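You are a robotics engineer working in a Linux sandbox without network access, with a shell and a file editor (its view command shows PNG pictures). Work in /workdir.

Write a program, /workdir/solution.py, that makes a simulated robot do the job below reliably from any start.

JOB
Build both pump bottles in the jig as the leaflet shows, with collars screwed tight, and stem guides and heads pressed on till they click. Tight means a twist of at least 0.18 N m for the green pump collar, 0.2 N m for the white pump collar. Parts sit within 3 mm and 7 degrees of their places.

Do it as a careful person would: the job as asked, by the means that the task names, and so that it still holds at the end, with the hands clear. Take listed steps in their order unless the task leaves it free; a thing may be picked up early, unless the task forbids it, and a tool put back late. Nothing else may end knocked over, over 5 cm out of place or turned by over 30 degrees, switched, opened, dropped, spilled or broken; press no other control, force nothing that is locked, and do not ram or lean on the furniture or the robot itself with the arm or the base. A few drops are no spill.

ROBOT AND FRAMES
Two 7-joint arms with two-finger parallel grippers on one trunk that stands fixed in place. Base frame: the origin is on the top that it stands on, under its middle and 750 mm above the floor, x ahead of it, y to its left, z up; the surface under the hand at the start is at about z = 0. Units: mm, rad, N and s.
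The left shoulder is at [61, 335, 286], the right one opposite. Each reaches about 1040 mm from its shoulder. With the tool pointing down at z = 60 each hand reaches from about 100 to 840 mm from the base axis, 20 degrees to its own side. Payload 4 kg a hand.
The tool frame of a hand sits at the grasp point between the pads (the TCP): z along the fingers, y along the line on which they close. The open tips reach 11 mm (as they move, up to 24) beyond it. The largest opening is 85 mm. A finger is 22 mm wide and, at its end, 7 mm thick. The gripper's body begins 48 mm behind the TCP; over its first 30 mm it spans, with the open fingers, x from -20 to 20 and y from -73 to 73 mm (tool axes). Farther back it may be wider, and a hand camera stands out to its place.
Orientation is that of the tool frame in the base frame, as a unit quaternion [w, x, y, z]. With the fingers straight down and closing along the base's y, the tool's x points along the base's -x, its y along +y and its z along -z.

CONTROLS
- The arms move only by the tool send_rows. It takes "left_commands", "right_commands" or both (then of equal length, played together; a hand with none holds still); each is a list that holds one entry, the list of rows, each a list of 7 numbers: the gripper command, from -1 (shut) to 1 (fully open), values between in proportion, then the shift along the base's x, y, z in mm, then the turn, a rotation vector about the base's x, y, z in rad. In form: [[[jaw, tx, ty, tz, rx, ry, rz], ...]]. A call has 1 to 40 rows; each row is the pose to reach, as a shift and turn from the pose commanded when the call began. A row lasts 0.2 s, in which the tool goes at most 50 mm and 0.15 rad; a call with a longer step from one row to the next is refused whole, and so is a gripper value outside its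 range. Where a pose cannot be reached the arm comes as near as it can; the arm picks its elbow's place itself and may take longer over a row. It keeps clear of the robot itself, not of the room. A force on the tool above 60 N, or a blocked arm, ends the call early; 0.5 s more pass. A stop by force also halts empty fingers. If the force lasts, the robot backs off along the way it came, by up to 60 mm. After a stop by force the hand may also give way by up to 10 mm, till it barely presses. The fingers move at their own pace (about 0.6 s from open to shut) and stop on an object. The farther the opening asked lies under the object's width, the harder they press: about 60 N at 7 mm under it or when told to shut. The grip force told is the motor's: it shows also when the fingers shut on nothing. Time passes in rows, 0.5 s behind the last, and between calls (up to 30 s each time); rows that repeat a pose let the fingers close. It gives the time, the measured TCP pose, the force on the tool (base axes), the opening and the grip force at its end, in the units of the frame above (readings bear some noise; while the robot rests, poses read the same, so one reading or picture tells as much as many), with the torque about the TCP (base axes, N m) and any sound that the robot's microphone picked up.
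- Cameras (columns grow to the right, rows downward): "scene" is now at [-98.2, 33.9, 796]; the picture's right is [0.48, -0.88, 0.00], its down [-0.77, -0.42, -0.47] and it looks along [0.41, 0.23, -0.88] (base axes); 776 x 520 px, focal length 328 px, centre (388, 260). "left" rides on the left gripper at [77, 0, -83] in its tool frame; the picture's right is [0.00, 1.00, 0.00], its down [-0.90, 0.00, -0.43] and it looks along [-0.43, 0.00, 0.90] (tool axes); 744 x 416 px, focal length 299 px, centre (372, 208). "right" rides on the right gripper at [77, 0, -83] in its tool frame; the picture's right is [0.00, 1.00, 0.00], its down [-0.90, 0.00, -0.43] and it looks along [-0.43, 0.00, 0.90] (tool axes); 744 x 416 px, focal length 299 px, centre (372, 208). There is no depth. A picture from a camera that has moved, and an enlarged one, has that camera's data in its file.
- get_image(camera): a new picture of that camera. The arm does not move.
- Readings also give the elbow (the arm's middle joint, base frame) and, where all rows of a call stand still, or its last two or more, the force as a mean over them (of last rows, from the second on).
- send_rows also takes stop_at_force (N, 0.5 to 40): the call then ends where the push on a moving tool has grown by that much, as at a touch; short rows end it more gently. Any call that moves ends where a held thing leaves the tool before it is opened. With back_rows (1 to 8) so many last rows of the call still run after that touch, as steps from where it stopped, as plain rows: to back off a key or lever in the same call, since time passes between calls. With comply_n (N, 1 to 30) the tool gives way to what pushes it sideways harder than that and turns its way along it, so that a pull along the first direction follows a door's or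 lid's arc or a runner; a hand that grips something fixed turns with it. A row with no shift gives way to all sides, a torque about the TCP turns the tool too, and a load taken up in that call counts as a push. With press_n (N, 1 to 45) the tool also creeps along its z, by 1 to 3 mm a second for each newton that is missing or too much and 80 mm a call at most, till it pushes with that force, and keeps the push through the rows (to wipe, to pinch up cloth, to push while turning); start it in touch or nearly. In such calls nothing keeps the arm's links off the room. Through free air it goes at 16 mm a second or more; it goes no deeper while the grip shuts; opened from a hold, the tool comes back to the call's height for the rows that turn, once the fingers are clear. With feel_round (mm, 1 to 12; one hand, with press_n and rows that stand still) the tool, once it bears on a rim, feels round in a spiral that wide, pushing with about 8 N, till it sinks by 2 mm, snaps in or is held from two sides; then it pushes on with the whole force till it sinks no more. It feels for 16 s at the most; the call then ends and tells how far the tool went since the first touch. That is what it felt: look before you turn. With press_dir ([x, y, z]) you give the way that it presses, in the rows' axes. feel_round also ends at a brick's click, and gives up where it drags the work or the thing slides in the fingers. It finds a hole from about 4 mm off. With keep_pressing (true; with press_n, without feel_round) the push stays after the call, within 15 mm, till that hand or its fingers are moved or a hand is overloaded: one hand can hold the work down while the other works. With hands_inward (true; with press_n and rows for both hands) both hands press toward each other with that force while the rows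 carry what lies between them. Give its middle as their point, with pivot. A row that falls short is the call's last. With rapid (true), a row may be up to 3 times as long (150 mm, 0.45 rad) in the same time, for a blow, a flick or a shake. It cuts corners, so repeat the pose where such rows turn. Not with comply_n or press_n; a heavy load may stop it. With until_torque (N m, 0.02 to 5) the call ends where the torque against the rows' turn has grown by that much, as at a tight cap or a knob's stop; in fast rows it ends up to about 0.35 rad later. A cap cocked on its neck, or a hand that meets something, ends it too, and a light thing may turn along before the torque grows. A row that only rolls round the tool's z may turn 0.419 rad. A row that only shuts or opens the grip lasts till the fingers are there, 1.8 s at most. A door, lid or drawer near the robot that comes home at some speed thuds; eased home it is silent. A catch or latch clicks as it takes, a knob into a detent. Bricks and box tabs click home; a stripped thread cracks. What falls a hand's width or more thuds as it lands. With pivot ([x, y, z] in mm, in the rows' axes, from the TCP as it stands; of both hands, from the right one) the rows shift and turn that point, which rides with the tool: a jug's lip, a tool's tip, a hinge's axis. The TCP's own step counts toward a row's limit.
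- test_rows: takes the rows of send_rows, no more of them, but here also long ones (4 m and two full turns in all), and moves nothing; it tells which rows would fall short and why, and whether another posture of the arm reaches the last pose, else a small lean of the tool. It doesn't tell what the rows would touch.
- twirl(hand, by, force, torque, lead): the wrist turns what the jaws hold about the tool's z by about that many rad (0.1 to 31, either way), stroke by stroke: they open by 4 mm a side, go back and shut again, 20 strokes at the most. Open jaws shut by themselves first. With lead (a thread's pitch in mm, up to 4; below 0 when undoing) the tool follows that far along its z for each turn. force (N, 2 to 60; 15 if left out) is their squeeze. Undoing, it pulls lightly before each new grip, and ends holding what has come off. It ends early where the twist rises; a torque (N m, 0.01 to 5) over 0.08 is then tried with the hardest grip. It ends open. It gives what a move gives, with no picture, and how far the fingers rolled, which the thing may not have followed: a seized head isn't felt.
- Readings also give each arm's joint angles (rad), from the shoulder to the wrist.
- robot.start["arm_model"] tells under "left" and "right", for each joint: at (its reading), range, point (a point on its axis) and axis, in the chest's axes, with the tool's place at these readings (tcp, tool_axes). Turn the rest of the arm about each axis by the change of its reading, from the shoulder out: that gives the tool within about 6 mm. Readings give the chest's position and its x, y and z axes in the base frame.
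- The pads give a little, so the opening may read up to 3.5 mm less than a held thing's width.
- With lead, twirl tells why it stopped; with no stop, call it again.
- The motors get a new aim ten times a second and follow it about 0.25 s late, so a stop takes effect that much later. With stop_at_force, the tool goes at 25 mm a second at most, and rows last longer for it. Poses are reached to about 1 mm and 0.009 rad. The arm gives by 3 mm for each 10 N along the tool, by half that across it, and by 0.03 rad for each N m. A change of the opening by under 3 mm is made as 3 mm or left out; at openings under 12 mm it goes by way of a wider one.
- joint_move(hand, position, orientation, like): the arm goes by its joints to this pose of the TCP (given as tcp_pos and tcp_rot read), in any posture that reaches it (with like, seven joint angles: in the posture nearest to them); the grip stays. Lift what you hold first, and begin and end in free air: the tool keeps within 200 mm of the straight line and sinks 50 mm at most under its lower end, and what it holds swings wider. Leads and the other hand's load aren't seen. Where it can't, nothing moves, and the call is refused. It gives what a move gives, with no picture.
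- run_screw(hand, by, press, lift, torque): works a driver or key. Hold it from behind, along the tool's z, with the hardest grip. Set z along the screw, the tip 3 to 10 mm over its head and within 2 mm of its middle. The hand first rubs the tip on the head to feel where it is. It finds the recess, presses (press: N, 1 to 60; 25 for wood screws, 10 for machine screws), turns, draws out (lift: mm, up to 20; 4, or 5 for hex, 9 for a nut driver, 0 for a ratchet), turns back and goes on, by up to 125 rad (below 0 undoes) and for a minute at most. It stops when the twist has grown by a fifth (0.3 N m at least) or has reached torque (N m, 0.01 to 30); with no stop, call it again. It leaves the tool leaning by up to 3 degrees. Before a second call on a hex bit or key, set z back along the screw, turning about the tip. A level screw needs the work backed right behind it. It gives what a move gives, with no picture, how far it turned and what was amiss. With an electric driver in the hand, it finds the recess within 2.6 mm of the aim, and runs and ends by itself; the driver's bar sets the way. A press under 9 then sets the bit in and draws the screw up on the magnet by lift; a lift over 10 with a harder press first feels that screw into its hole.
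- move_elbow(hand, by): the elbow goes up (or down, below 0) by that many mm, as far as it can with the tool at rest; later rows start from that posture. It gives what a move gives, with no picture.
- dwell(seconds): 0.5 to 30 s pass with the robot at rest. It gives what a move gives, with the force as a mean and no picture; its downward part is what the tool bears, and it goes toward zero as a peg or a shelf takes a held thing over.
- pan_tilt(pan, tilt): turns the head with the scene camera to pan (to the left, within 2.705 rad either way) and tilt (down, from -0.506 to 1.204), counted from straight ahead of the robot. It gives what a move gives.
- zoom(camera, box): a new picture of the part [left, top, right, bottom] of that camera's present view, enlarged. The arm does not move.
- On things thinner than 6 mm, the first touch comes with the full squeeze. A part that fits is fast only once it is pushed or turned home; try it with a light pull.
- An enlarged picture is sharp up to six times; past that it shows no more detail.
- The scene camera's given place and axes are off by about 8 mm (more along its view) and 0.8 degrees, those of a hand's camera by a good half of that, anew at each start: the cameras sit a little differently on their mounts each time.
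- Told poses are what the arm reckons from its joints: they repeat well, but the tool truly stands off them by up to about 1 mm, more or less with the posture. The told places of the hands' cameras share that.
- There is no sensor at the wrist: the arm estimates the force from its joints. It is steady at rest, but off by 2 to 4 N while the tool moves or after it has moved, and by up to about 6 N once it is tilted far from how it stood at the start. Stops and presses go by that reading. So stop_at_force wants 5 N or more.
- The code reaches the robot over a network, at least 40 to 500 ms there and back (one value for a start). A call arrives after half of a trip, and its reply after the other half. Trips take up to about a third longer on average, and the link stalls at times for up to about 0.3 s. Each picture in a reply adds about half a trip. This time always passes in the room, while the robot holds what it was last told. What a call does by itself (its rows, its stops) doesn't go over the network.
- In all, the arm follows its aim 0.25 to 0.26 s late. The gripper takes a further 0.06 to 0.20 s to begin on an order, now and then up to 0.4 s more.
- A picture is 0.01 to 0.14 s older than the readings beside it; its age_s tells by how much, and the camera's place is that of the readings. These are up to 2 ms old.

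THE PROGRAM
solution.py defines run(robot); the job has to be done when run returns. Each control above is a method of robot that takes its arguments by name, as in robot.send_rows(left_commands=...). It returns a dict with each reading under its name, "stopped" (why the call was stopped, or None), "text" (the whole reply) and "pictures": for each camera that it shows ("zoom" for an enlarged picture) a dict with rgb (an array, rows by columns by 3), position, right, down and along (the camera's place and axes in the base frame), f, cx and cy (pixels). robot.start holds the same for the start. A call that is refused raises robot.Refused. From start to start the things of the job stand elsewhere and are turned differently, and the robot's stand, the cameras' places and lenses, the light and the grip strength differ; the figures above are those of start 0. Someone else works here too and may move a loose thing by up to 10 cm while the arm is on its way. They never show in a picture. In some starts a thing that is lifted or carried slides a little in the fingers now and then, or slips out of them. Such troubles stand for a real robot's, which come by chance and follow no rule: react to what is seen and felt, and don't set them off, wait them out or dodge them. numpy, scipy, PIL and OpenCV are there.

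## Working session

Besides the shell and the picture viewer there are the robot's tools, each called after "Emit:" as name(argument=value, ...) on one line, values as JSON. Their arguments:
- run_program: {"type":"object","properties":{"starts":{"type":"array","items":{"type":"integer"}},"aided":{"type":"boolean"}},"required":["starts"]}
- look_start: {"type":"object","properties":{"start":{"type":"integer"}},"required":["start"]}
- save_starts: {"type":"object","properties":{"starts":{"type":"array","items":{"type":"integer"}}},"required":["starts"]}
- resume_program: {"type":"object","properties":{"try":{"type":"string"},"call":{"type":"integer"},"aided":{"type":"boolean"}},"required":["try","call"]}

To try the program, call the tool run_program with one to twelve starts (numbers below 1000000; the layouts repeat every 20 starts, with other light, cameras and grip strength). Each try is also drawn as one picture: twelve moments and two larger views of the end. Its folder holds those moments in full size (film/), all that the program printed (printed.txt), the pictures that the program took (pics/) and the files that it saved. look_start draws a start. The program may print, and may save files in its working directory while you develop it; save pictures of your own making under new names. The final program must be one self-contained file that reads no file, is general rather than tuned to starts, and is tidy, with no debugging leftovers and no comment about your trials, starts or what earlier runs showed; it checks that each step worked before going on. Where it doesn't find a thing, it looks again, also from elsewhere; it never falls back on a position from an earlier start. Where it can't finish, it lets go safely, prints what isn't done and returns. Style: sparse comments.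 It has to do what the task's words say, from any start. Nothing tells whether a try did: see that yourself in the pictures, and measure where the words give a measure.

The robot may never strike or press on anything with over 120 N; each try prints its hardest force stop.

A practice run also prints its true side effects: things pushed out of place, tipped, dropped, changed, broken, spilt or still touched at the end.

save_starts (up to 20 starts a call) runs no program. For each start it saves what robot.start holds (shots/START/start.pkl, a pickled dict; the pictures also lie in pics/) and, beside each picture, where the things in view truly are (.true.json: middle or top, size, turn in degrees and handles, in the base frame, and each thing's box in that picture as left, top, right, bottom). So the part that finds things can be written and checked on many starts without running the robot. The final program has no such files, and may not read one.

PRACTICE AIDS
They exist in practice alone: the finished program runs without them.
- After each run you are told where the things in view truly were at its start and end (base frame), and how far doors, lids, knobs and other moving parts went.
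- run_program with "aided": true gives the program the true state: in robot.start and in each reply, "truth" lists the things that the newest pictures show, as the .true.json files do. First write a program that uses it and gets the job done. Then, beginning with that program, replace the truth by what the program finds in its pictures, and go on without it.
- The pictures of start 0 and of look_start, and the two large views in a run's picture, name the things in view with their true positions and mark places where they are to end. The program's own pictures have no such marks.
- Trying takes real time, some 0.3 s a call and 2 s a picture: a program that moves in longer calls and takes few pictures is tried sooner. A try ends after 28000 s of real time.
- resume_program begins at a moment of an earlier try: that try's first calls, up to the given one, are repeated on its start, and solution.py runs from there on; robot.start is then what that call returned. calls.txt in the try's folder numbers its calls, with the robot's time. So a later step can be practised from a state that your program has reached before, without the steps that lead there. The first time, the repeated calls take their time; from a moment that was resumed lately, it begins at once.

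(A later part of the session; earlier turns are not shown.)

```bash
cd /workdir && cat src/e_arm.py src/f_plan.py
```

```text
# ---------------------------------------------------------------- one arm and its camera

CAMERA_PLACE = vec(76.5, 0, -83)
TOOL_DOWN = np.diag([-1., 1., -1.])
PARKED = vec(0, -.42, 0, 1.35, 0, .95, 0)
SWIVELS = 0., -.45, .45
ALL_ROUND = np.arange(16) * np.pi / 8


class Arm:
    """One hand; p and R are the pose that it is commanded to."""

    def __init__(self, robot, side, readings):
        self.robot, self.side, self.readings = robot, side, readings
        self.opening, self.held, self.failed = self.gap, None, []
        self.resync()
        picture = robot.start['pictures'][side]
        self.mount = self.R.T @ View(picture).axes
        self.lens = picture['f'], vec(picture['cx'], picture['cy'])
        self.correction, self.cast = np.zeros(6), np.zeros(3)
        self.first_view, self.first_gap = self.view(picture), self.gap

    @property
    def gap(self):
        return float(self.read('finger_gap'))

    def read(self, name):
        return np.array(self.readings[f'{self.side}_{name}'], float)

    def joints(self):
        return self.read('joint angles') * JOINT_SIGNS[self.side]

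    def measured(self):
        return self.read('tcp_pos'), Rotation.from_quat(np.roll(self.read('tcp_rot'), -1)).as_matrix()

    def resync(self):
        self.p, self.R = self.measured()

    def call(self, control, **arguments):
        reply = getattr(self.robot, control)(**arguments)
        self.readings.update(reply)
        return reply

    def rows(self, steps, **options):
        """Sends rows of shift and turn; returns the reply."""
        jaw = float(np.clip(self.opening / 42.5 - 1, -1, 1))
        reply = self.call('send_rows', **{self.side + '_commands': [[[jaw, *map(float, s)] for s in steps]]}, **options)
        if reply['stopped'] or 'press_n' in options:
            self.resync()
        else:
            self.p, self.R = self.p + steps[-1][:3], turn(steps[-1][3:]) @ self.R
        return reply

    def line(self, p, R=None, step=40., **options):
        """Goes straight to a pose; returns why it stopped short, if it did."""
        change = np.r_[p - self.p, np.zeros(3) if R is None else rotvec(R @ self.R.T)]
        count = int(np.clip(np.ceil(max(norm(change[:3]) / step, norm(change[3:]) / .12)), 1, 39))
        return self.rows(np.outer(np.minimum(np.arange(1, count + 2) / count, 1), change), **options)['stopped']

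    def move(self, p, R=None):
        """Goes straight through free air."""
        stopped = self.line(p, R, 30.)
        if stopped or norm(self.read('tcp_pos') - p) > 6:
            self.resync()
            raise Trouble(f"the {self.side} hand did not get through ({stopped or 'it fell short'})")

    def touch(self, p, step):
        """Goes straight on, slowly, till it meets something; returns whether it did."""
        start, R, way = self.p, self.R, unit(p - self.p)
        if not self.line(p, step=step, stop_at_force=7):
            return False
        self.p, self.R = start + way * ((self.p - start) @ way), R
        return True

    def wobble(self, point):
        """Presses lightly while the tool rocks round a point."""
        turns, lever = np.r_[.06 * heading(np.arange(9) * np.pi / 3), np.zeros((2, 3))], point - self.p
        self.rows(np.c_[lever - turn(turns) @ lever, turns], press_n=6, press_dir=[0, 0, -1])

    def grip(self, opening):
        self.opening = opening
        self.rows(np.zeros((2, 6)))

    def ease(self):
        """Rises till the hand bears on nothing."""
        for _ in range(5):
            push = self.read('ft_force')[2]
            if push < 4:
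                break
            self.line(self.p + .3 * push * UP)

    def holds(self):
        return self.held is not None and abs(self.gap - self.held.kind.width) < 3.5

    def holding(self):
        """The held part where it is now."""
        if not self.holds():
            raise Trouble(f'the {self.held} is not between the fingers')
        return self.held.carried(*self.measured())

    def hold(self):
        """The tool's place and axes in the held part's frame."""
        return -self.held.R.T @ self.held.foot, self.held.R.T

    def pose_for(self, foot, axes):
        """The tool's pose that gives the held part this foot and these axes; a round part keeps its roll."""
        R = axes @ self.held.R.T if self.held.kind is HEAD else swing(self.R @ self.held.R[:, 2], axes[:, 2]) @ self.R
        return foot - R @ self.held.foot, R

    def release(self):
        """Lets go of the held part and returns it."""
        self.ease()
        part, self.held = self.holding(), None
        self.grip(part.kind.width + 10)
        return part

    def jump(self, p, R, u):
        """Goes by the joints, to the posture nearest to u."""
        quaternion = np.roll(Rotation.from_matrix(R).as_quat(), 1)
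        reply = self.call('joint_move', hand=self.side, position=p.tolist(), orientation=quaternion.tolist(),
                          like=(u * JOINT_SIGNS[self.side]).tolist())
        self.p, self.R = p, R
        if reply['stopped']:
            self.resync()
            raise Trouble(f"the {self.side} arm was stopped on its way ({reply['stopped']})")

    def look(self, X):
        """An enlarged picture that takes in the points X."""
        f, middle = self.lens
        q = (X - self.p - self.R @ CAMERA_PLACE) @ self.R @ self.mount
        uv = np.clip(q[:, :2] / np.maximum(q[:, 2:], 1) * f + middle, 0, 2 * middle)
        half = middle * np.clip((np.ptp(uv, axis=0) / 2 / middle).max(), 1 / 6, 1)
        centre = np.clip((uv.min(0) + uv.max(0)) / 2, half, 2 * middle - half)
        reply = self.call('zoom', camera=self.side, box=np.r_[centre - half, centre + half].tolist())
        return self.view(reply['pictures']['zoom'])

    def view(self, picture):
        view = View(picture, cast=self.cast)
        p, R = self.read('tcp_pos'), view.axes @ self.mount.T
        view.hand, view.told = (p, R), (p + R @ CAMERA_PLACE, view.axes)
        view.screens = finger_boxes(p, R, self.gap)
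        view.correct(self.correction)
        view.index = len(self.robot.log) - 1  #dbg
        return view

    def spheres(self, p, R, elbow, wrist, gap, load=None):
        """The hand, the arm and a load as spheres, for each pose."""
        hand, radii = hand_spheres(gap)
        if load:
            hand, radii = (np.concatenate(pair) for pair in zip((hand, radii), load.spheres()))
        links, link_radii = arm_spheres(self.side, elbow, wrist)
        return np.concatenate([p[..., None, :] + hand @ R.swapaxes(-1, -2), links], -2), np.r_[radii, link_radii]

    def solids(self):
        wrist = self.p - HAND * self.R[:, 2]
        X, radii = self.spheres(self.p, self.R, self.read('elbow'), wrist, self.gap)
        return [ball(x, r + 10) for x, r in zip(X, radii)] + [ball(self.p, self.gap / 2 + 25)]

    def postures(self, p, R, gap, solids, swivels=SWIVELS):
        """For each swivel and pose: joint angles, the margin to the arm's limits and the room round hand and arm."""
        results = []
        for swivel in swivels:
            u, margin = inverse(self.side, p, R, swivel)
            room = np.full(len(p), -1.)
            ok = margin > 0
            if ok.any():
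                room[ok] = clearance(*self.spheres(*forward(self.side, u[ok]), gap), solids)
            results.append((u, margin, room))
        return [np.array(column) for column in zip(*results)]

    def all_paths(self, stops, R, gap, solids, swivels=SWIVELS):
        """For each swivel and each straight path through stops (count, n, 3): the postures along it, and its cost."""
        stops = np.concatenate([stops[:1]] + [[(a + b) / 2, b] for a, b in zip(stops, stops[1:])])
        shape = len(swivels), *stops.shape[:2]
        u, margin, room = self.postures(stops.reshape(-1, 3), np.tile(R, (len(stops), 1, 1)), gap, solids, swivels)
        u, margin, room = u.reshape(*shape, 7), margin.reshape(shape).min(1), room.reshape(shape).min(1)
        return u, (awkwardness(u).max(1) + .5 * np.abs(swivels)[:, None] + np.maximum(20 - margin, 0) / 10 + tightness(room)
                   + 99 * ((margin < 2) | (abs(np.diff(u, axis=1)).max((1, 3)) > .9)))

    def paths(self, stops, R, gap, solids):
        """The best first posture for each path, and its cost."""
        u, cost = self.all_paths(stops, R, gap, solids)
        return u[cost.argmin(0), 0, np.arange(len(R))], cost.min(0)

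    def room_on_way(self, stops, solids):
        """By how much the swings through these postures are roomier than they need be."""
        u = np.concatenate([a + np.linspace(0, 1, 25)[:, None] * (b - a) for a, b in zip(stops, stops[1:])])
        p, R, elbow, wrist = forward(self.side, u)
        tips = p[:, None] + finger_points(self.gap) @ R.swapaxes(-1, -2)
        room = np.minimum(clearance(*self.spheres(p, R, elbow, wrist, self.gap, self.held), solids),
                          clearance(tips, 5, solids))
        return room.min() - min(14, room[0] - 2, max(room[-1], -6) - 2)

    def routes(self, start, end, solids):
        """The free ways between two postures, as lists of postures to pass; the direct one first."""
        def toward_park(u, share):
            return u + share * (np.r_[PARKED[:6], u[6]] - u)
        middle = (start + end) / 2
        detours = np.random.default_rng(0).normal(size=(150, 7)) * np.outer(np.linspace(.05, .5, 150), [1, 1, 0, 1, 0, 1, 0])
        ways = [[]] + [[u] for u in middle + detours if .4 < u[3] < 2.4 and abs(u[5]) < 1.9]
        ways += [[toward_park(start, share), toward_park(end, share)] for share in (.15, .3, .6)] + [[toward_park(middle, 1)]]
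        narrow = []
        for way in ways:
            room = self.room_on_way([start, *way, end], solids)
            if room >= 0:
                yield way
            elif room > -10:
                narrow.append((room, way))
        yield from (way for _, way in sorted(narrow, key=lambda pair: -pair[0]))

    def travel(self, p, R, u, solids):
        """Goes by the joints to a pose; returns False if there is no way."""
        for _ in range(3):
            start = self.joints()
            for way in islice(self.routes(start, u, solids), 12):
                try:
                    for via in way:
                        self.jump(*forward(self.side, via)[:2], via)
                    self.jump(p, R, u)
                    return True
                except self.robot.Refused as refusal:
                    note('refused', refusal)  #dbg
                    if abs(self.joints() - start).max() > .01:
                        break
            else:
                break
        return False

    def parked(self):
        return abs(self.joints() - PARKED)[:6].max() < .2

    def park(self, solids):
        u = np.r_[PARKED[:6], np.clip(self.joints()[6], -2, 2)]
        if self.parked() or self.travel(*forward(self.side, u)[:2], u, solids):
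            return
        self.line(self.p + 80 * UP * (self.p[2] < 400))
        if not self.travel(*forward(self.side, u)[:2], u, solids):
            raise Trouble(f'the {self.side} arm cannot get out of the way')

    def vantage(self, target, distance, side, rolls, solids, slants=(2, 15, 28, 40)):
        """Brings the camera to look at a target from about the given side (a unit vector), with about one of the rolls."""
        azimuths = np.arange(12 if any(slants) else 1) * np.pi / 6
        azimuth, slant, roll = grid(azimuths, np.radians(slants), ALL_ROUND).reshape(-1, 3).T
        out = heading(azimuth) * np.sin(slant)[:, None] + UP * np.cos(slant)[:, None]
        R = swing(UP, out) @ about(2, roll) @ np.diag([1., -1., -1.]) @ about(0, -.22) @ self.mount.T
        p = target + distance * out - R @ (CAMERA_PLACE + self.mount @ self.correction[:3])
        u, margin, room = self.postures(p, R, self.gap, solids)
        cost = (3 * norm(out - side) + abs(wrap(np.subtract.outer(roll, rolls))).min(1) + .15 * abs(u - self.joints()).max(-1)
                + awkwardness(u) + .3 * np.abs(SWIVELS)[:, None] + 99 * ((margin < 12) | (room < 15)))
        for k, i in zip(*cheapest(cost, 30)):
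            if self.travel(p[i], R[i], u[k, i], solids):
                return
        raise Trouble(f'the {self.side} camera cannot get a view')
# ---------------------------------------------------------------- choosing how to take a part and how to put it in

HOVER, SHOVE = 55., 95.
LYING, LEANING = (-np.pi / 2, np.pi / 2), (-2.4, -2, -1.2, -.8, -.4, .4, .8, 1.2, 2, 2.4, np.pi)


@dataclass
class Placing:
    cost: float
    start: tuple        # the pose and posture from which the hand first looks at the place
    foot: np.ndarray    # where the part is put, and its axes there
    axes: np.ndarray


@dataclass
class Plan:
    cost: float
    arm: Arm
    part: Part
    grip: tuple         # the tool's place and axes in the part's frame
    opening: float
    start: tuple        # the pose and posture from which the hand first looks at the part


def grips(part, slants):
    """Tool places and axes in a part's frame, and the cost of each."""
    kind, axis = part.kind, part.R[:, 2]
    across = np.cross(UP, axis) if lean(axis) > .05 else vec(0, 1, 0)
    spins = [0, np.pi] if kind is HEAD else np.arctan2(*(across @ part.R)[1::-1]) + np.arange(24) * np.pi / 12
    slants = sorted({sign * slant for slant in slants for sign in (-1, 1)})
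    spin, slant, rank, depth = grid(spins, slants, range(len(kind.levels)), [1.5, 3, 5]).reshape(-1, 4).T
    cos, sin = np.cos(slant) + 1e-9, abs(np.sin(slant)) + 1e-9
    height = np.take(kind.levels, rank.astype(int)) + depth * cos + PAD_HALF * sin - 5 * (cos + sin - 1)
    above = np.minimum(kind.top - height, PAD_HALF / sin)
    touch = above + np.minimum(depth / cos, PAD_HALF / sin)
    R = about(2, spin) @ TOOL_DOWN @ about(1, slant)
    p = height[:, None] * UP - (tip_reach(kind.width) - depth)[:, None] * R[:, :, 2]
    tilt = lean(-(part.R @ R)[:, :, 2])
    cost = 1.5 * abs(slant) + .7 * tilt + .3 * rank + np.maximum(12 - touch, 0) / 10 + np.maximum(4 - depth - above * cos, 0) / 2
    useful = (touch > 5) & (tilt < 1.15) & ((slant != 0) | (depth == 3))
    return p[useful], R[useful], cost[useful]


def finger_room(p, R, gaps, solids):
    """The least room round the fingers, at these openings and on their way in."""
    tips = np.concatenate([finger_points(gap) for gap in gaps] + [finger_points(gaps[0]) - 25 * UP])
    return clearance(p[:, None] + tips @ R.swapaxes(1, 2), 0, solids, 8.)


def tried_before(arm, R):
    """The cost of tool axes like those with which the arm has just failed."""
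    return sum(2 * ((R * tried).sum((1, 2)) > 2.7) for tried in arm.failed)


def outlook(p, R, lowest, ceiling, back):
    """A pose over p where what hangs lowest under the tool clears the ceiling, drawn back so that the camera looks down."""
    p = p - back * unit(R[..., 0] * vec(1, 1, 0))
    return p + np.maximum(ceiling - lowest - p[..., 2], 0)[..., None] * UP


def lowest(R, points):
    return (R[..., 2, :] @ points.T).min(-1)


def rest_height(kind, p, R):
    """How far down a part can be brought by a tool at p with axes R in its frame."""
    if kind not in (BALL, SPRING, PISTON):
        return kind.rest
    return max(kind.rest, MOUTH + 1.5 - p[2] - lowest(R, finger_points(kind.width)))


def into_pump(kind, axis, spout_axes):
    """A goal: for any grip, the feet and axes with which a part may end in a pump, and their costs."""
    slants = (0, -.2, .2) if kind is BALL else (0,)
    turns = np.concatenate([about(2, np.arange(24) * np.pi / 12) @ about(1, slant) for slant in slants])
    turns = spout_axes[None] if kind is HEAD else turns
    return lambda grip: (np.tile(vec(*axis, rest_height(kind, *grip)), (len(turns), 1)), turns, 3 * lean(turns[:, :, 2]))


def onto_table(kind, spots, costs, slants=None):
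    """A goal: on one of these spots, at one of the slants; without any, upright if the part can stand, or else lying."""
    slants = slants or (LYING if kind is CHAMBER else (0,))
    spot, slant, roll = grid(range(len(spots)), slants, np.arange(12) * np.pi / 6).reshape(-1, 3).T
    spot = spot.astype(int)

    def goal(grip):
        turns = about(2, roll) @ about(1, slant) @ about(2, np.arctan2(grip[1][0, 1], grip[1][1, 1]))
        feet = spots[spot] - turns[:, :, 2] * vec(1, 1, 0) * kind.height / 2 - lowest(turns, np.concatenate(kind.pieces))[:, None] * UP
        tips = (feet + turns @ grip[0])[:, 2] + lowest(turns @ grip[1], finger_points(kind.width))
        drop = np.maximum(.5 - tips, 0)
        return feet + drop[:, None] * UP, turns, costs[spot] + 2 * drop + 99 * (drop > 8)
    return goal


def placing(arm, kind, grip, goal, ceiling, solids, posture):
    """The best way to bring a part so gripped to a goal, coming from this posture; None if there is none."""
    feet, turns, cost = goal(grip)
    p, R = feet + turns @ grip[0], turns @ grip[1]
    below = lowest(R, (np.concatenate(kind.pieces) - grip[0]) @ grip[1])
    first = outlook(p, R, below, ceiling, 45)
    u, reach = arm.paths(np.stack([first, outlook(p, R, below, ceiling - 12, 0), p]), R, kind.width + 10, solids)
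    cost = cost + reach + .15 * abs(u - posture).max(1)
    for j in cheapest(cost, 1)[0]:
        return Placing(cost[j], (first[j], R[j], u[j]), feet[j], turns[j])


def plans(arm, part, slants, goal, ceiling, solids, at_goal):
    """Some of the arm's best ways to take a part so that it can be brought to a goal."""
    kind = part.kind
    grip_p, grip_R, cost = grips(part, slants)
    p, R = part.foot + grip_p @ part.R.T, part.R @ grip_R
    openings = kind.width + vec(13, 7, 4.2)
    room = np.array([finger_room(p, R, [gap, kind.width], solids) for gap in openings])
    squeeze = vec(0, .4, 1.5)[:, None] + np.maximum(5 - room, 0) / 3 + 3 * np.maximum(.5 - room, 0)
    cost, narrow = cost + squeeze.min(0) + tried_before(arm, R), squeeze.argmin(0)
    free = np.flatnonzero(room.max(0) > -.6)
    if not len(free):
        return
    hover = p - HOVER * R[:, :, 2]
    first = outlook(hover, R, lowest(R, finger_points(openings[0])), ceiling, 80)
    lifted = p + (ceiling - part.lowest()) * UP
    u, reach = arm.paths(np.stack([first, hover, p, lifted])[:, free], R[free], openings[0], solids)
    cost = cost[free] + reach + .15 * abs(u - arm.joints()).max(1)
    found = 0
    for k in cheapest(cost, 300)[0]:
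        i = free[k]
        onward = placing(arm, kind, (grip_p[i], grip_R[i]), goal, ceiling, at_goal, u[k])
        if onward:
            yield Plan(cost[k] + onward.cost, arm, part, (grip_p[i], grip_R[i]), openings[narrow[i]], (first[i], R[i], u[k]))
            found += 1
            if found == 10:
                return


def level_rolls(slants, count):
    """Tool axes with the fingers level, by slant and then clockwise all round."""
    slant, roll = grid(slants, np.arange(count) * -2 * np.pi / count).reshape(-1, 2).T
    return about(2, roll) @ about(1, slant) @ TOOL_DOWN


def shoves(arm, part, ceiling, solids):
    """The arm's best way, if any, to push a part into the open with the back of a finger."""
    R = level_rolls([0, -.4, .4, -.8, .8], 24)
    way, X = R[:, :, 1], part.points()
    p = part.middle() + (((X - part.middle()) @ way.T).min(0) - 19)[:, None] * way - tip_reach(0) * R[:, :, 2]
    p[:, 2] = part.lowest() + 2 - lowest(R, finger_points(0))
    steps = np.linspace(0, SHOVE, 12)[:, None, None] * way
    room = np.min([finger_room(p + step, R, [0], solids) for step in steps], 0)
    lane = clearance(X[::8] + steps[:, :, None] + UP, 0, solids).min(0)
    open_ground = clearance(X[::8] + steps[-1, :, None], 0, solids[1:], 40.)
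    first = outlook(p, R, lowest(R, finger_points(0)), ceiling, 0)
    u, cost = arm.paths(np.stack([first, p, p + steps[-1]]), R, 0, solids)
    cost += 2 * lean(-R[:, :, 2]) + (40 - open_ground) / 10 + 99 * ((room < 1) | (lane < -1.5)) + tried_before(arm, R)
    for j in cheapest(cost, 1)[0]:
        yield cost[j], arm, part, (first[j], R[j], u[j]), p[j]


# ---------------------------------------------------------------- choosing how to screw a collar on

COLLAR_GAP, PITCH, ROLLS = 40., 4., 32


def wrench_place(axis, foot, R):
    """Where the tool is when it has these axes and grips a collar with its foot at that height."""
    return vec(*axis, foot + 9) - (tip_reach(COLLAR.width) - 6) * R[..., 2]


def descents(arm, p, R, gap, ceiling, solids):
    """Ways straight down to these poses: where they start, and for each swivel their postures and costs."""
    first = outlook(p, R, lowest(R, finger_points(gap)), ceiling - 6, 0)
    u, cost = arm.all_paths(np.stack([first, p]), R, gap, solids, np.linspace(-.9, .9, 7))
    room = finger_room(p, R, [gap], solids)
    return first, u, cost + 99 * (room < 2) + (8 - room) / 6 + tried_before(arm, R)


def wary(radii):
    """The robot wants more room between its two elbows than their size asks for."""
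    return radii + 6 * (radii > 55)


def screwings(holder, turner, axis, ceiling, solids):
    """Pairs of a hold on a bottle's body and a stroke on its collar, with their costs."""
    hold_R = level_rolls(np.outer([-1, 1], [.75, .83, .92, 1.05]).ravel(), 72)
    turn_R = level_rolls([0, -.2, .2, -.4, .4, -.6, .6], ROLLS)
    hold_p = vec(*axis, 58) - 9 * hold_R[:, :, 2]
    hold_first, hold_u, hold_cost = descents(holder, hold_p, hold_R, 85, ceiling, solids)
    turn_first, turn_u, turn_cost = descents(turner, wrench_place(axis, COLLAR.seat, turn_R), turn_R, COLLAR_GAP, ceiling, solids)
    turn_cost = turn_cost + 2 * lean(-turn_R[:, :, 2])
    free = turn_cost < 99
    p, R, elbow, wrist = forward(turner.side, turn_u.swapaxes(1, 2)[free])
    X, radii = turner.spheres(p, R, elbow, wrist, COLLAR_GAP)
    tips = p[..., None, :] + finger_points(COLLAR_GAP)[::3] @ R.swapaxes(-1, -2)
    X, radii = np.concatenate([X, tips], -2), np.r_[wary(radii), np.zeros(tips.shape[-2])]
    steps = np.arange(2, 8)
    for k, i in zip(*cheapest(hold_cost + 99 * (not free.any()), 150)):
        centres, sizes = holder.spheres(*forward(holder.side, hold_u[k, -1, i]), 60)
        room = ((cdist(X.reshape(-1, 3), centres) - wary(sizes)).min(1).reshape(X.shape[:-1]) - radii).min((1, 2))
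        cost = turn_cost.copy()
        cost[free] += 1.3 * tightness(room)
        cost = cost.reshape(len(cost), -1, ROLLS)
        worst = np.maximum.accumulate([np.roll(cost, -n, -1) for n in range(steps[-1] + 1)])[steps]
        worst = worst.reshape(len(steps), *free.shape) + 8 / steps[:, None, None]
        for n, m, j in zip(*cheapest(worst, 1)):
            yield (hold_cost[k, i] + worst[n, m, j], holder, (hold_first[i], hold_R[i], hold_u[k, 0, i]), hold_p[i],
                   (turn_first[j], turn_R[j], turn_u[m, 0, j]), steps[n] * 2 * np.pi / ROLLS)
```

```bash
cd /workdir && cat src/c_parts.py src/d_fit.py
```

```text
# ---------------------------------------------------------------- the parts

CIRCLE = heading(np.linspace(0, 2 * np.pi, 48, endpoint=False))


def lathe(*profile):
    """Points of a convex solid of revolution, from pairs of height and radius."""
    return np.concatenate([r * CIRCLE + z * UP for z, r in profile])


@dataclass(eq=False)
class Kind:
    """A shape in its own frame: the origin at its foot, z along its axis, x along a spout."""
    name: str
    pieces: list        # convex, for its outline
    rods: list          # from, to and radius, for keeping clear of it
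    width: float        # between the fingers
    levels: tuple       # how low the fingers may come on it, the best first
    top: float          # how high it has that width
    slants: tuple       # of the hand against its axis
    entry: float        # its foot's height over the table where it may first touch the pump,
    rest: float         # where it is put down
    seat: float         # and where it ends
    mouth: float = 0.

    def __post_init__(self):
        self.height = max(piece[:, 2].max() for piece in self.pieces)


SPOUT = np.array([(x, side * y, z) for x, y, low, high in ((8, 8.3, 18.5, 21), (17, 5.3, 18, 21.5), (36.8, 2.5, 17.2, 20))
                  for side in (-1, 1) for z in (low, high)])
SPHERE = [(4.4 - 4.4 * np.cos(a), 4.4 * np.sin(a)) for a in np.linspace(.2, np.pi - .2, 9)]

SQUARE, ANY = (0, .2), (0, .25, .5, .8, 1.08, 1.32, 1.57)

BOTTLE = Kind('bottle', [lathe((0, 26), (3, 29), (88, 29), (95, 26.5), (100, 21), (104, 12)), lathe((104, 12), (122, 12))],
              [(0, 94, 29), (94, 103, 24), (103, 122, 12)], 24, (106.5, 110), 122, ANY, 36, 8, 8, 12)
CHAMBER = Kind('chamber', [lathe((0, 3), (57, 3)), lathe((57, 4.2), (62.5, 4.2)), lathe((62.5, 4.2), (72, 9.8), (126, 9.8)),
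                           lathe((113, 12), (116, 12))], [(0, 62, 4), (62, 126, 9.8), (113, 116, 12)],
               19.6, (117.5,), 126, ANY, 70, 17, 17, 8.2)
BALL = Kind('ball', [lathe(*SPHERE)], [(0, 8.8, 4.4)], 8.8, (2,), 8.8, (0,), 146, 84.6, 84.6)
SPRING = Kind('spring', [lathe((.5, 6.8), (29.5, 6.8))], [(0, 30, 6.8)], 13.6, (15, 18, 12, 8.5), 30, ANY, 146, 90, 90)
PISTON = Kind('piston', [lathe((0, 4), (45, 4)), lathe((6, 7.8), (16.5, 7.8)), lathe((45, 3.2), (54, 3.2))],
              [(0, 54, 4), (6, 16.5, 7.8)], 8, (31.5, 35, 26, 20), 45, ANY, 145, 114, 114, 2)
COLLAR = Kind('collar', [lathe((0, 14.65), (17, 14.65), (18.5, 13.5))], [(0, 18.5, 14.6)],
              29.1, (6, 9.5), 17, SQUARE, 146, 121, 114.5, 10.3)
GUIDE = Kind('guide', [lathe((0, 11.8), (11, 11.8), (12, 10.9))], [(0, 12, 11.8)], 23.6, (4, 6), 11.5, SQUARE, 171, 135, 134, 4.4)
HEAD = Kind('head', [lathe((0, 5.4), (8.5, 5.4)), lathe((8.5, 10.8), (18, 10.8)), lathe((18.4, 12.2), (21, 11.1), (22, 6)),
                     SPOUT[:8], SPOUT[4:]], [(0, 8.5, 5.4), (8.5, 22, 12)], 24, (11, 14.5), 21, SQUARE, 171, 166, 159.5)
SOCKET = Kind('socket', [lathe((0, RING_RADIUS))], [], 0, (), 0, (), 0, JIG_TOP, JIG_TOP)
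ORDER = BOTTLE, CHAMBER, BALL, SPRING, PISTON, COLLAR, GUIDE, HEAD
RACK_TOP, CHAMBER_BARE, NECK, MOUTH = 128., 113., 130., 143.
BOARD_TOP, BALL_FOOT, HEAD_FOOT, CHAMBER_FOOT = 6., 13.1, 12., 15.


class Part:
    """A part, or a guess at one; its outline counts only from the height bare upward."""

    def __init__(self, kind, colour, foot=np.zeros(3), R=np.eye(3), bare=0.):
        self.kind, self.colour, self.foot, self.R, self.bare = kind, colour, foot, R, bare
        self.score = 0.

    def __str__(self):
        return f'{self.colour} {self.kind.name}' if self.colour in ('blue', 'brown', 'green', 'white') else self.kind.name

    def at(self, height):
        return self.foot + height * self.R[:, 2]

    def middle(self):
        return self.at((self.kind.height + self.bare) / 2)

    def points(self):
        P = np.concatenate(self.kind.pieces)
        return self.foot + P[P[:, 2] >= self.bare] @ self.R.T

    def lowest(self):
        return self.foot[2] + (np.concatenate(self.kind.pieces) @ self.R[2]).min()

    def solids(self):
        rods = [Rod(self.at(low), self.at(high), r) for low, high, r in self.kind.rods]
        if self.kind is HEAD:
            rods.append(Rod(self.at(19), self.at(18) + 37 * self.R[:, 0], 4.5))
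        return rods

    def spheres(self):
        rows = [(*self.at(h), r + 2) for low, high, r in self.kind.rods for h in np.linspace(low + r / 2, high, 2 + int((high - low) / 25))]
        rows = np.array(rows + [(*self.at(19) + 28 * self.R[:, 0], 11)] * (self.kind is HEAD))
        return rows[:, :3], rows[:, 3]

    def carried(self, p, R):
        """A copy, taken from the frame at p with axes R into the outer one."""
        return Part(self.kind, self.colour, p + R @ self.foot, R @ self.R)

    def flipped(self):
        return Part(self.kind, self.colour, self.at(self.kind.height), self.R @ about(0, np.pi))

    def screens(self):
        """Boxes that stand for it where it hides something."""
        boxes = [Box(self.at((low + high) / 2), self.R, (.9 * r, .9 * r, (high - low) / 2)) for low, high, r in self.kind.rods]
        return boxes + ([Box(self.at(19) + 23 * self.R[:, 0], self.R, (14, 6, 3))] if self.kind is HEAD else [])

    def outline(self, view, screens=()):
        """Points on its visible outline, their pixels, outward normals, and which of them rim its mouth."""
        clouds = [self.foot + piece @ self.R.T for piece in self.kind.pieces]
        if self.kind.mouth and (view.eye - self.at(self.kind.height)) @ self.R[:, 2] > 30:
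            clouds.append(self.at(self.kind.height) + self.kind.mouth * CIRCLE @ self.R.T)
        hulls = []
        for X in clouds:
            uv = view.project(X)
            order = cv2.convexHull(uv.astype(np.float32), returnPoints=False)[:, 0]
            order = np.r_[order, order[0]]
            step = np.diff(uv[order], axis=0)
            hulls.append((X[order], uv[order], unit(step[:, ::-1] * vec(1, -1)), np.r_[0, np.cumsum(norm(step))]))
        scale, rows = view.scale(self.middle()), []
        spacing = scale * (1 + (self.kind.height - self.bare) / 50)
        for k, (X, uv, normals, run) in enumerate(hulls):
            at = np.arange(spacing / 2, run[-1], spacing)
            edge = np.searchsorted(run, at) - 1
            share = ((at - run[edge]) / np.diff(run)[edge])[:, None]
            points = X[edge] + share * (X[edge + 1] - X[edge])
            pixels, inner = view.project(points), k == len(self.kind.pieces)
            keep = (points - self.foot) @ self.R[:, 2] >= self.bare - .1
            for j, (_, corners, outward, _) in enumerate(hulls[:len(self.kind.pieces)]):
                if j != k and not inner:
                    keep &= (pixels @ outward.T - (corners[:-1] * outward).sum(1)).max(1) > .4 * scale
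            rows.append((points[keep], pixels[keep], normals[edge][keep], np.full(keep.sum(), inner)))
        X, uv, n, inner = (np.concatenate(column) for column in zip(*rows))
        keep = view.shows(uv, 1.5 * scale)
        beside = X + .7 * n @ view.axes[:, :2].T
        for screen in (*view.screens, *screens):
            if norm(np.cross(screen.centre - view.eye, unit(self.middle() - view.eye))) < screen.size + self.kind.height / 2 + 30:
                keep &= ~screen.hides(view.eye, beside)
        return X[keep], uv[keep], n[keep], inner[keep]
# ---------------------------------------------------------------- matching parts to pictures

def ramp(values, zero, one):
    return np.clip((values - zero) / (one - zero), 0, 1)


def blurred(image, sigma):
    return cv2.GaussianBlur(image, (0, 0), max(sigma, .6))


def closed(image, reach):
    return cv2.morphologyEx(image, cv2.MORPH_CLOSE, np.ones((2 * int(reach) + 1,) * 2, np.uint8))


def develop(view, X):
    """Adds a view's tones, and maps of how well each pixel suits each colour of part near X."""
    scale = min(view.scale(X), 30)
    view.tones = (tones(blurred(view.rgb.astype(np.float32), .1 * scale)) - view.cast).astype(np.float32)
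    bright, red, blue = np.moveaxis(blurred(view.tones, .4 * scale), -1, 0)
    warm = red - blue
    green = ramp(-red - blue, .03, .11) * ramp(warm, .1, -.1)
    board = warm[(warm > -.36) & (warm < -.17) & (green < .1)]
    board = np.median(board) if board.size > warm.size / 20 else -.27
    light = view.tones[..., 0]
    ripple = blurred(abs(light - cv2.medianBlur(np.uint8(light * 40), 2 * int(1.5 * scale + .5) + 1) / np.float32(40)), 1.2 * scale)

    def paler(zero, one):
        return ramp(warm, board + zero, board + one) * ramp(warm, .35, .15) * (1 - green)
    pale = paler(.04, .1)
    white = np.maximum(pale, closed(pale, 7 * scale) * paler(.02, .06))
    steel = closed(paler(-.03, .03), 1.8 * scale) * ramp(ripple, .016, .032)
    wood = np.median(bright[warm > .4]) if (warm > .4).any() else 0
    view.maps = {'green': green, 'white': white, 'cream': pale, 'steel': steel, 'blue': ramp(warm, -.3, -.42),
                 'brown': ramp(warm, -.1, .1) * ramp(bright - wood, .1, .4), 'not wood': ramp(warm, .35, .05)}
    return view


def find_edges(view, part, uv, normals, inner, reach, fine):
    """How far outward of each outline pixel the picture's edge lies (mm), and how plain it is (0 to 1)."""
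    scale = view.scale(part.middle())
    blur = max(.8 / scale, reach / 7) if fine else max(reach / 5, 1 / scale)
    step = blur / 1.5
    offsets = np.arange(-round(reach / step) - 3, round(reach / step) + 4) * step
    line = uv[:, None] + normals[:, None] * scale * offsets[:, None]
    slope = 3.8 * ndimage.gaussian_filter1d(sample(view.tones if fine else view.maps[part.colour], line), 1.5, 1, 1, mode='nearest')
    response = np.tanh(norm(slope * vec(1, 3, 3)) / .6) if fine else -slope * ~inner[:, None]
    shift, _ = strongest(response * np.exp(-.7 * (offsets / reach) ** 2), offsets)
    at = np.clip(np.round((shift - offsets[0]) / step).astype(int), 0, len(offsets) - 1)
    return shift, ramp(response[np.arange(len(uv)), at], .1, .6)


def moved(part, change):
    """A copy shifted by change[:3] and turned about its middle by change[3:]."""
    new, R, middle = copy.copy(part), turn(change[3:]), part.middle()
    new.foot, new.R = middle + change[:3] + R @ (part.foot - middle), R @ part.R
    return new


def difference(part, other):
    """The change that takes other to part; a roll about a round part's axis does not count."""
    R = part.R @ other.R.T if part.kind is HEAD else swing(other.R[:, 2], part.R[:, 2])
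    return np.r_[part.middle() - other.middle(), rotvec(R)]


def leeway(shift, tilt, roll=None, axes=np.eye(3)):
    """The stiffness that holds a fit near a guess which may be off by these spreads along and about the axes."""
    spread = np.r_[np.broadcast_to(shift, 3), np.broadcast_to(tilt, 2), roll or np.max(tilt)]
    frame = np.kron(np.eye(2), axes)
    return frame @ np.diag(spread ** -2.) @ frame.T


FREE = leeway(30, 2.)
COARSE, FINE = (6, 6, 4, 4, 3, 2.5, 2), (1.5, 1.2, 1, .8, .8)


def fit(guess, views, screens=(), stiffness=FREE, coarse=COARSE, fine=FINE):
    """Moves a guess till its outline lies on the edges in the views."""
    part = guess
    if guess.kind is SPRING and coarse:
        coarse, fine = (*coarse, 2, 2, 2), ()
    if guess.kind is BOTTLE:
        coarse, fine = (), (*(1.5 * reach for reach in coarse), *fine)
    for k, reach in enumerate((*coarse, *fine)):
        A, b = stiffness + leeway(2 * reach, .1 * reach), -stiffness @ difference(part, guess)
        for view in views:
            X, uv, normals, inner = part.outline(view, screens)
            if len(X) < 5:
                continue
            shift, weight = find_edges(view, part, uv, normals, inner, reach, k >= len(coarse))
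            weight = weight / (1 + (2 * shift / reach) ** 2) * (8 / reach) ** 2 / 10
            across = np.c_[normals, -(normals * (uv - view.middle)).sum(1) / view.f] @ view.axes.T
            J = np.c_[across, np.cross(X - part.middle(), across)]
            A, b = A + (J.T * weight) @ J, b + J.T @ (weight * shift)
        part = moved(part, np.linalg.solve(A, b))
        if part.kind is not HEAD:
            part.R = swing(guess.R[:, 2], part.R[:, 2]) @ guess.R
    return part


def edge_scores(parts, views, screens, changes):
    """For many small changes of the parts' poses at once, how well their outlines lie on edges (0 to 1)."""
    total, count = 0, 1e-9
    for view in views:
        scale = view.scale(parts[0].middle())
        smooth = blurred(view.tones, .2 * scale)
        for part in parts:
            X, _, normals, _ = part.outline(view, screens)
            if len(X):
                uv = view.project(part.middle() + changes[:, None, :3] + (X - part.middle()) @ turn(changes[:, 3:]).swapaxes(1, 2))
                step = normals * max(.4 * scale, 1)
                contrast = norm((sample(smooth, uv + step) - sample(smooth, uv - step)) * vec(1, 3, 3))
                total, count = total + np.tanh(contrast / .3).sum(1), count + len(X)
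    return total / count + np.zeros(len(changes))


def level_shift(parts, views, screens, reach, doubt=.001):
    """The level shift that lays the parts' outlines best on edges, and how well they lie there."""
    shift = np.zeros(6)
    for span in (np.arange(-reach, reach + .1, .4), np.linspace(-.4, .4, 9)):
        changes = shift + grid(span, span, *[[0]] * 4).reshape(-1, 6)
        scores = edge_scores(parts, views, screens, changes)
        shift = changes[np.argmax(scores - doubt * norm(changes) ** 2)]
    return shift[:3], scores.max()


def relocated(part, views, screens):
    """Where a part in a pump is seen to be, and how well its outline lies there."""
    ways = np.zeros((1, 6))
    if part.kind is HEAD:
        ways = np.outer(np.arange(-8, 9), vec(0, 0, 0, 0, 0, .04))
    span = np.arange(-3, 3.1, .5)
    changes = (grid(span, span, np.arange(-3, 6.1, 1.), *[[0]] * 3).reshape(-1, 1, 6) + ways).reshape(-1, 6)
    scores = edge_scores([part], views, screens, changes)
    best = changes[np.argmax(scores - .006 * norm(changes))]
    return fit(moved(part, best), views, screens, leeway(1, .02, .05), ()), scores.max()


def glint(kind, view, axis):
    """How bright a chamber's dark floor is where a ball or a spring would cover it, against the wall round it."""
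    def rings(*radii):
        return view.rectified(vec(*axis, SPRING.seat) + np.multiply.outer(radii, CIRCLE)).mean()
    return (rings(3.2, 3.6, 4) if kind is BALL else rings(5.7, 6.1, 6.5, 6.9, 7.3)) / rings(9, 9.5)


def in_hand(expected, view):
    """Where a held part is; it can only have slid or turned along the pads."""
    if expected.kind is SPRING:     # its coils give edges wherever it is
        return expected
    R = view.hand[1]
    x, z, pitch = grid(np.arange(-3, 3.1, .5), np.arange(-8, 8.1, .5), np.arange(-10, 11) * .03 * (expected.kind is not BALL)).reshape(-1, 3).T
    changes = np.c_[np.outer(x, R[:, 0]) + np.outer(z, R[:, 2]), np.outer(pitch, R[:, 1])]
    scores = edge_scores([expected], [view], (), changes)
    best = np.argmax(scores - .012 * abs(x) - .008 * abs(z) - .25 * abs(pitch))
    slid = scores[best] > scores[(abs(x) < 1.1) & (abs(z) < 1.1) & (abs(pitch) < .04)].max() + .08
    guess = moved(expected, changes[best] * slid)
    part = fit(guess, [view], (), leeway(vec(1, .4, 1.5) if slid else vec(.3, .3, .3), vec(.004, .04 if slid else .006), .02, R), (), (1.5, 1, .8, .8))
    note('   in hand', slid, np.r_[x[best], z[best], pitch[best]], round(scores[best], 2), difference(part, expected) @ np.kron(np.eye(2), R))  #dbg
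    return part


def support(part, views, screens=()):
    """For each view, how well the part's colour fills its outline and ends there, and how many points tell."""
    scores, counts = [], []
    for view in views:
        X, uv, normals, inner = part.outline(view, screens)
        uv, out = uv[~inner], normals[~inner] * view.scale(part.middle())
        values = sample(view.maps[part.colour], uv[:, None] + out[:, None] * vec(-2.5, -1.2, 1.3, 2.5)[:, None]) if len(uv) else np.zeros((1, 4))
        scores.append(np.maximum(values[:, :2].mean(1) - values[:, 2:].mean(1), 0).mean())
        counts.append(len(uv))
    return vec(*scores), vec(*counts)


def sharpness(part, views, screens=()):
    """For each view, the share of the outline that lies on an edge."""
    shares = []
    for view in views:
        X, uv, normals, inner = part.outline(view, screens)
        shift, weight = find_edges(view, part, uv, normals, inner, 1.5, True) if len(uv) else (np.zeros(1), np.zeros(1))
        shares.append((weight * ramp(abs(shift), 1, .4)).mean())
    return vec(*shares)


def rating(part, views, screens=()):
    """From 0 to 1, how well the views bear a part out."""
    scores, counts = support(part, views, screens)
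    if part.kind in (BOTTLE, BALL):
        X = part.middle() + .6 * (part.points() - part.middle())
        scores = ramp(vec(*[sample(view.maps[part.colour], view.project(X)).mean() for view in views]), 0, .3)
        scores = scores * sharpness(part, views, screens)
    elif part.kind is not SPRING:
        scores = np.sqrt(scores * sharpness(part, views, screens))
    weights = ramp(counts / max(counts.max(), 30), .15, .6)
    return scores @ weights / max(weights.sum(), min(len(views), 2))


# ---------------------------------------------------------------- searching a space for parts

VOXEL = 2.


def hull(views, colour, X):
    """How far the views agree that each point has the colour."""
    values = []
    for view in views:
        uv = view.project(X)
        values.append(np.where(view.shows(uv), sample(view.maps[colour], uv), np.float32(2)))
    values = np.sort(values, 0)
    return np.where(values[1] < 2, (values[0] + values[1]) / 2, 0)


def attitudes(kind, steepest):
    rings = [(0, 1), (.4, 6), (.8, 12), (1.2, 16), (1.57, 16), (2.2, 8), (3.1, 1)]
    axes = np.array([heading(2 * np.pi * k / count) * np.sin(slant) + UP * np.cos(slant)
                     for slant, count in rings if slant <= steepest for k in range(count)])
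    rolls = about(2, np.arange(16 if kind is HEAD else 1) * np.pi / 8)
    return (swing(UP, axes)[:, None] @ rolls).reshape(-1, 3, 3)


def stencil(model):
    """Points in a part and points just round it, from its middle, and their weights."""
    X = model.middle() + np.random.default_rng(0).uniform(-1, 1, (60000, 3)) * max(model.kind.height - model.bare, 64) * .65
    X, hollow = X[X[:, 2] > model.bare], model.kind.mouth * (model.kind is COLLAR)
    depth = clearance(X[:, None], 0, model.solids())
    within, round_it = X[(depth < -.5) & (norm(X[:, :2]) > hollow)][:40], X[(depth > 2.5) & (depth < 5.5)][:60]
    return np.r_[within, round_it] - model.middle(), np.r_[np.ones(len(within)) / len(within), -np.ones(len(round_it)) / len(round_it)]


def candidates(model, volume, low, steepest, count):
    """The poses at which a part's shape best suits a volume of its colour, well apart from each other."""
    points, weights = stencil(model)
    border = int(norm(points).max() / VOXEL) + 2
    padded = np.pad(volume, border).astype(np.float32)
    strides = np.array(padded.strides) // padded.itemsize
    places = 2 * np.argwhere(ndimage.maximum_filter(volume, 11 if model.kind is COLLAR else 3)[::2, ::2, ::2] > .45)
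    if not len(places):
        return
    turns, at = attitudes(model.kind, steepest), (places + border) @ strides
    scores = np.array([padded.ravel()[at[:, None] + np.round(points @ R.T / VOXEL).astype(int) @ strides] @ weights for R in turns])
    for _ in range(count):
        k, i = np.unravel_index(scores.argmax(), scores.shape)
        if scores[k, i] < .15:
            return
        yield Part(model.kind, model.colour, low + VOXEL * places[i] - turns[k] @ model.middle(), turns[k], model.bare)
        pointer = turns[:, :, 0 if model.kind is HEAD else 2]
        alike = pointer @ pointer[k] > (-2 if model.kind is SPRING else .5)
        scores[np.ix_(alike, norm(places - places[i]) * VOXEL < max(13, model.kind.width * .8))] = 0


def at_rest(part, views, screens):
    """A fitted part, and the poses near it in which it would stand or lie exactly on a level."""
    axis, kind = part.R[:, 2], part.kind
    exact = [UP] * bool(lean(axis) < .6 or kind is BALL)
    exact += [unit(axis * vec(1, 1, 0))] * bool(abs(axis[2]) < .3 and kind in (BOTTLE, SPRING, COLLAR, GUIDE))
    levels = vec(0, BOARD_TOP, JIG_TOP, *{HEAD: [HEAD_FOOT], CHAMBER: [CHAMBER_FOOT], BALL: [BALL_FOOT]}.get(kind, []))
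    yield part, -.07 - .1 * (lean(axis) < .15)
    for way in exact:
        guess = fit(moved(part, np.r_[0, 0, 0, rotvec(swing(axis, way))]), views, screens, leeway(3, .002, .3), coarse=(2,))
        rise = min(levels - guess.lowest(), key=abs)
        if abs(rise) < 5:
            yield fit(moved(guess, vec(0, 0, rise, 0, 0, 0)), views, screens, leeway(vec(3, 3, .02), .001, .3), coarse=(2,)), 0


def refined(part, views, screens):
    """A closer fit of a part whose height and tilt are known fairly well."""
    exact = abs(np.sin(2 * lean(part.R[:, 2]))) < .02
    stiffness = leeway(vec(4, 4, .02 if exact else 1), .001 if exact else .06, .15)
    if part.kind is SPRING:
        return fit(part, views, screens, stiffness)
    return fit(moved(part, np.r_[level_shift([part], views, screens, 5)[0], 0, 0, 0]), views, screens, stiffness, ())


def overlap(part, other):
    return clearance(np.array([part.at(h) for h in np.linspace(part.bare, part.kind.height, 7)[1:-1]]), 0, other.solids()) < 2


def search(wanted, views, low, high, solids, screens, tumbled):
    """Yields what might be the wanted parts (models at the origin) in a box of space, each with a score."""
    X = grid(*[np.arange(a, b, VOXEL) for a, b in zip(low, high)]).astype(np.float32)
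    volumes = {}
    for model in {str(model): model for model in wanted}.values():
        if model.colour not in volumes:
            volume = volumes[model.colour] = hull(views, model.colour, X)
            volume[volume > 0] *= clearance(X[volume > 0][:, None], 0, solids, 4) > 1.5
        guesses = [*candidates(model, volumes[model.colour], low, 0, 6)]
        if tumbled or model.kind in (SPRING, PISTON):
            guesses += candidates(model, volumes[model.colour], low, 3.2 if tumbled else 1.6, 8)
        elif model.kind in (COLLAR, GUIDE, HEAD):
            guesses += [moved(guess, np.r_[0, 0, 0, .4 * way]) for guess in guesses[:2] for way in CIRCLE[::8]]
        for guess in guesses:
            for part, doubt in at_rest(fit(guess, views, screens), views, screens):
                part.score = rating(part, views, screens) + doubt
                yield part
```

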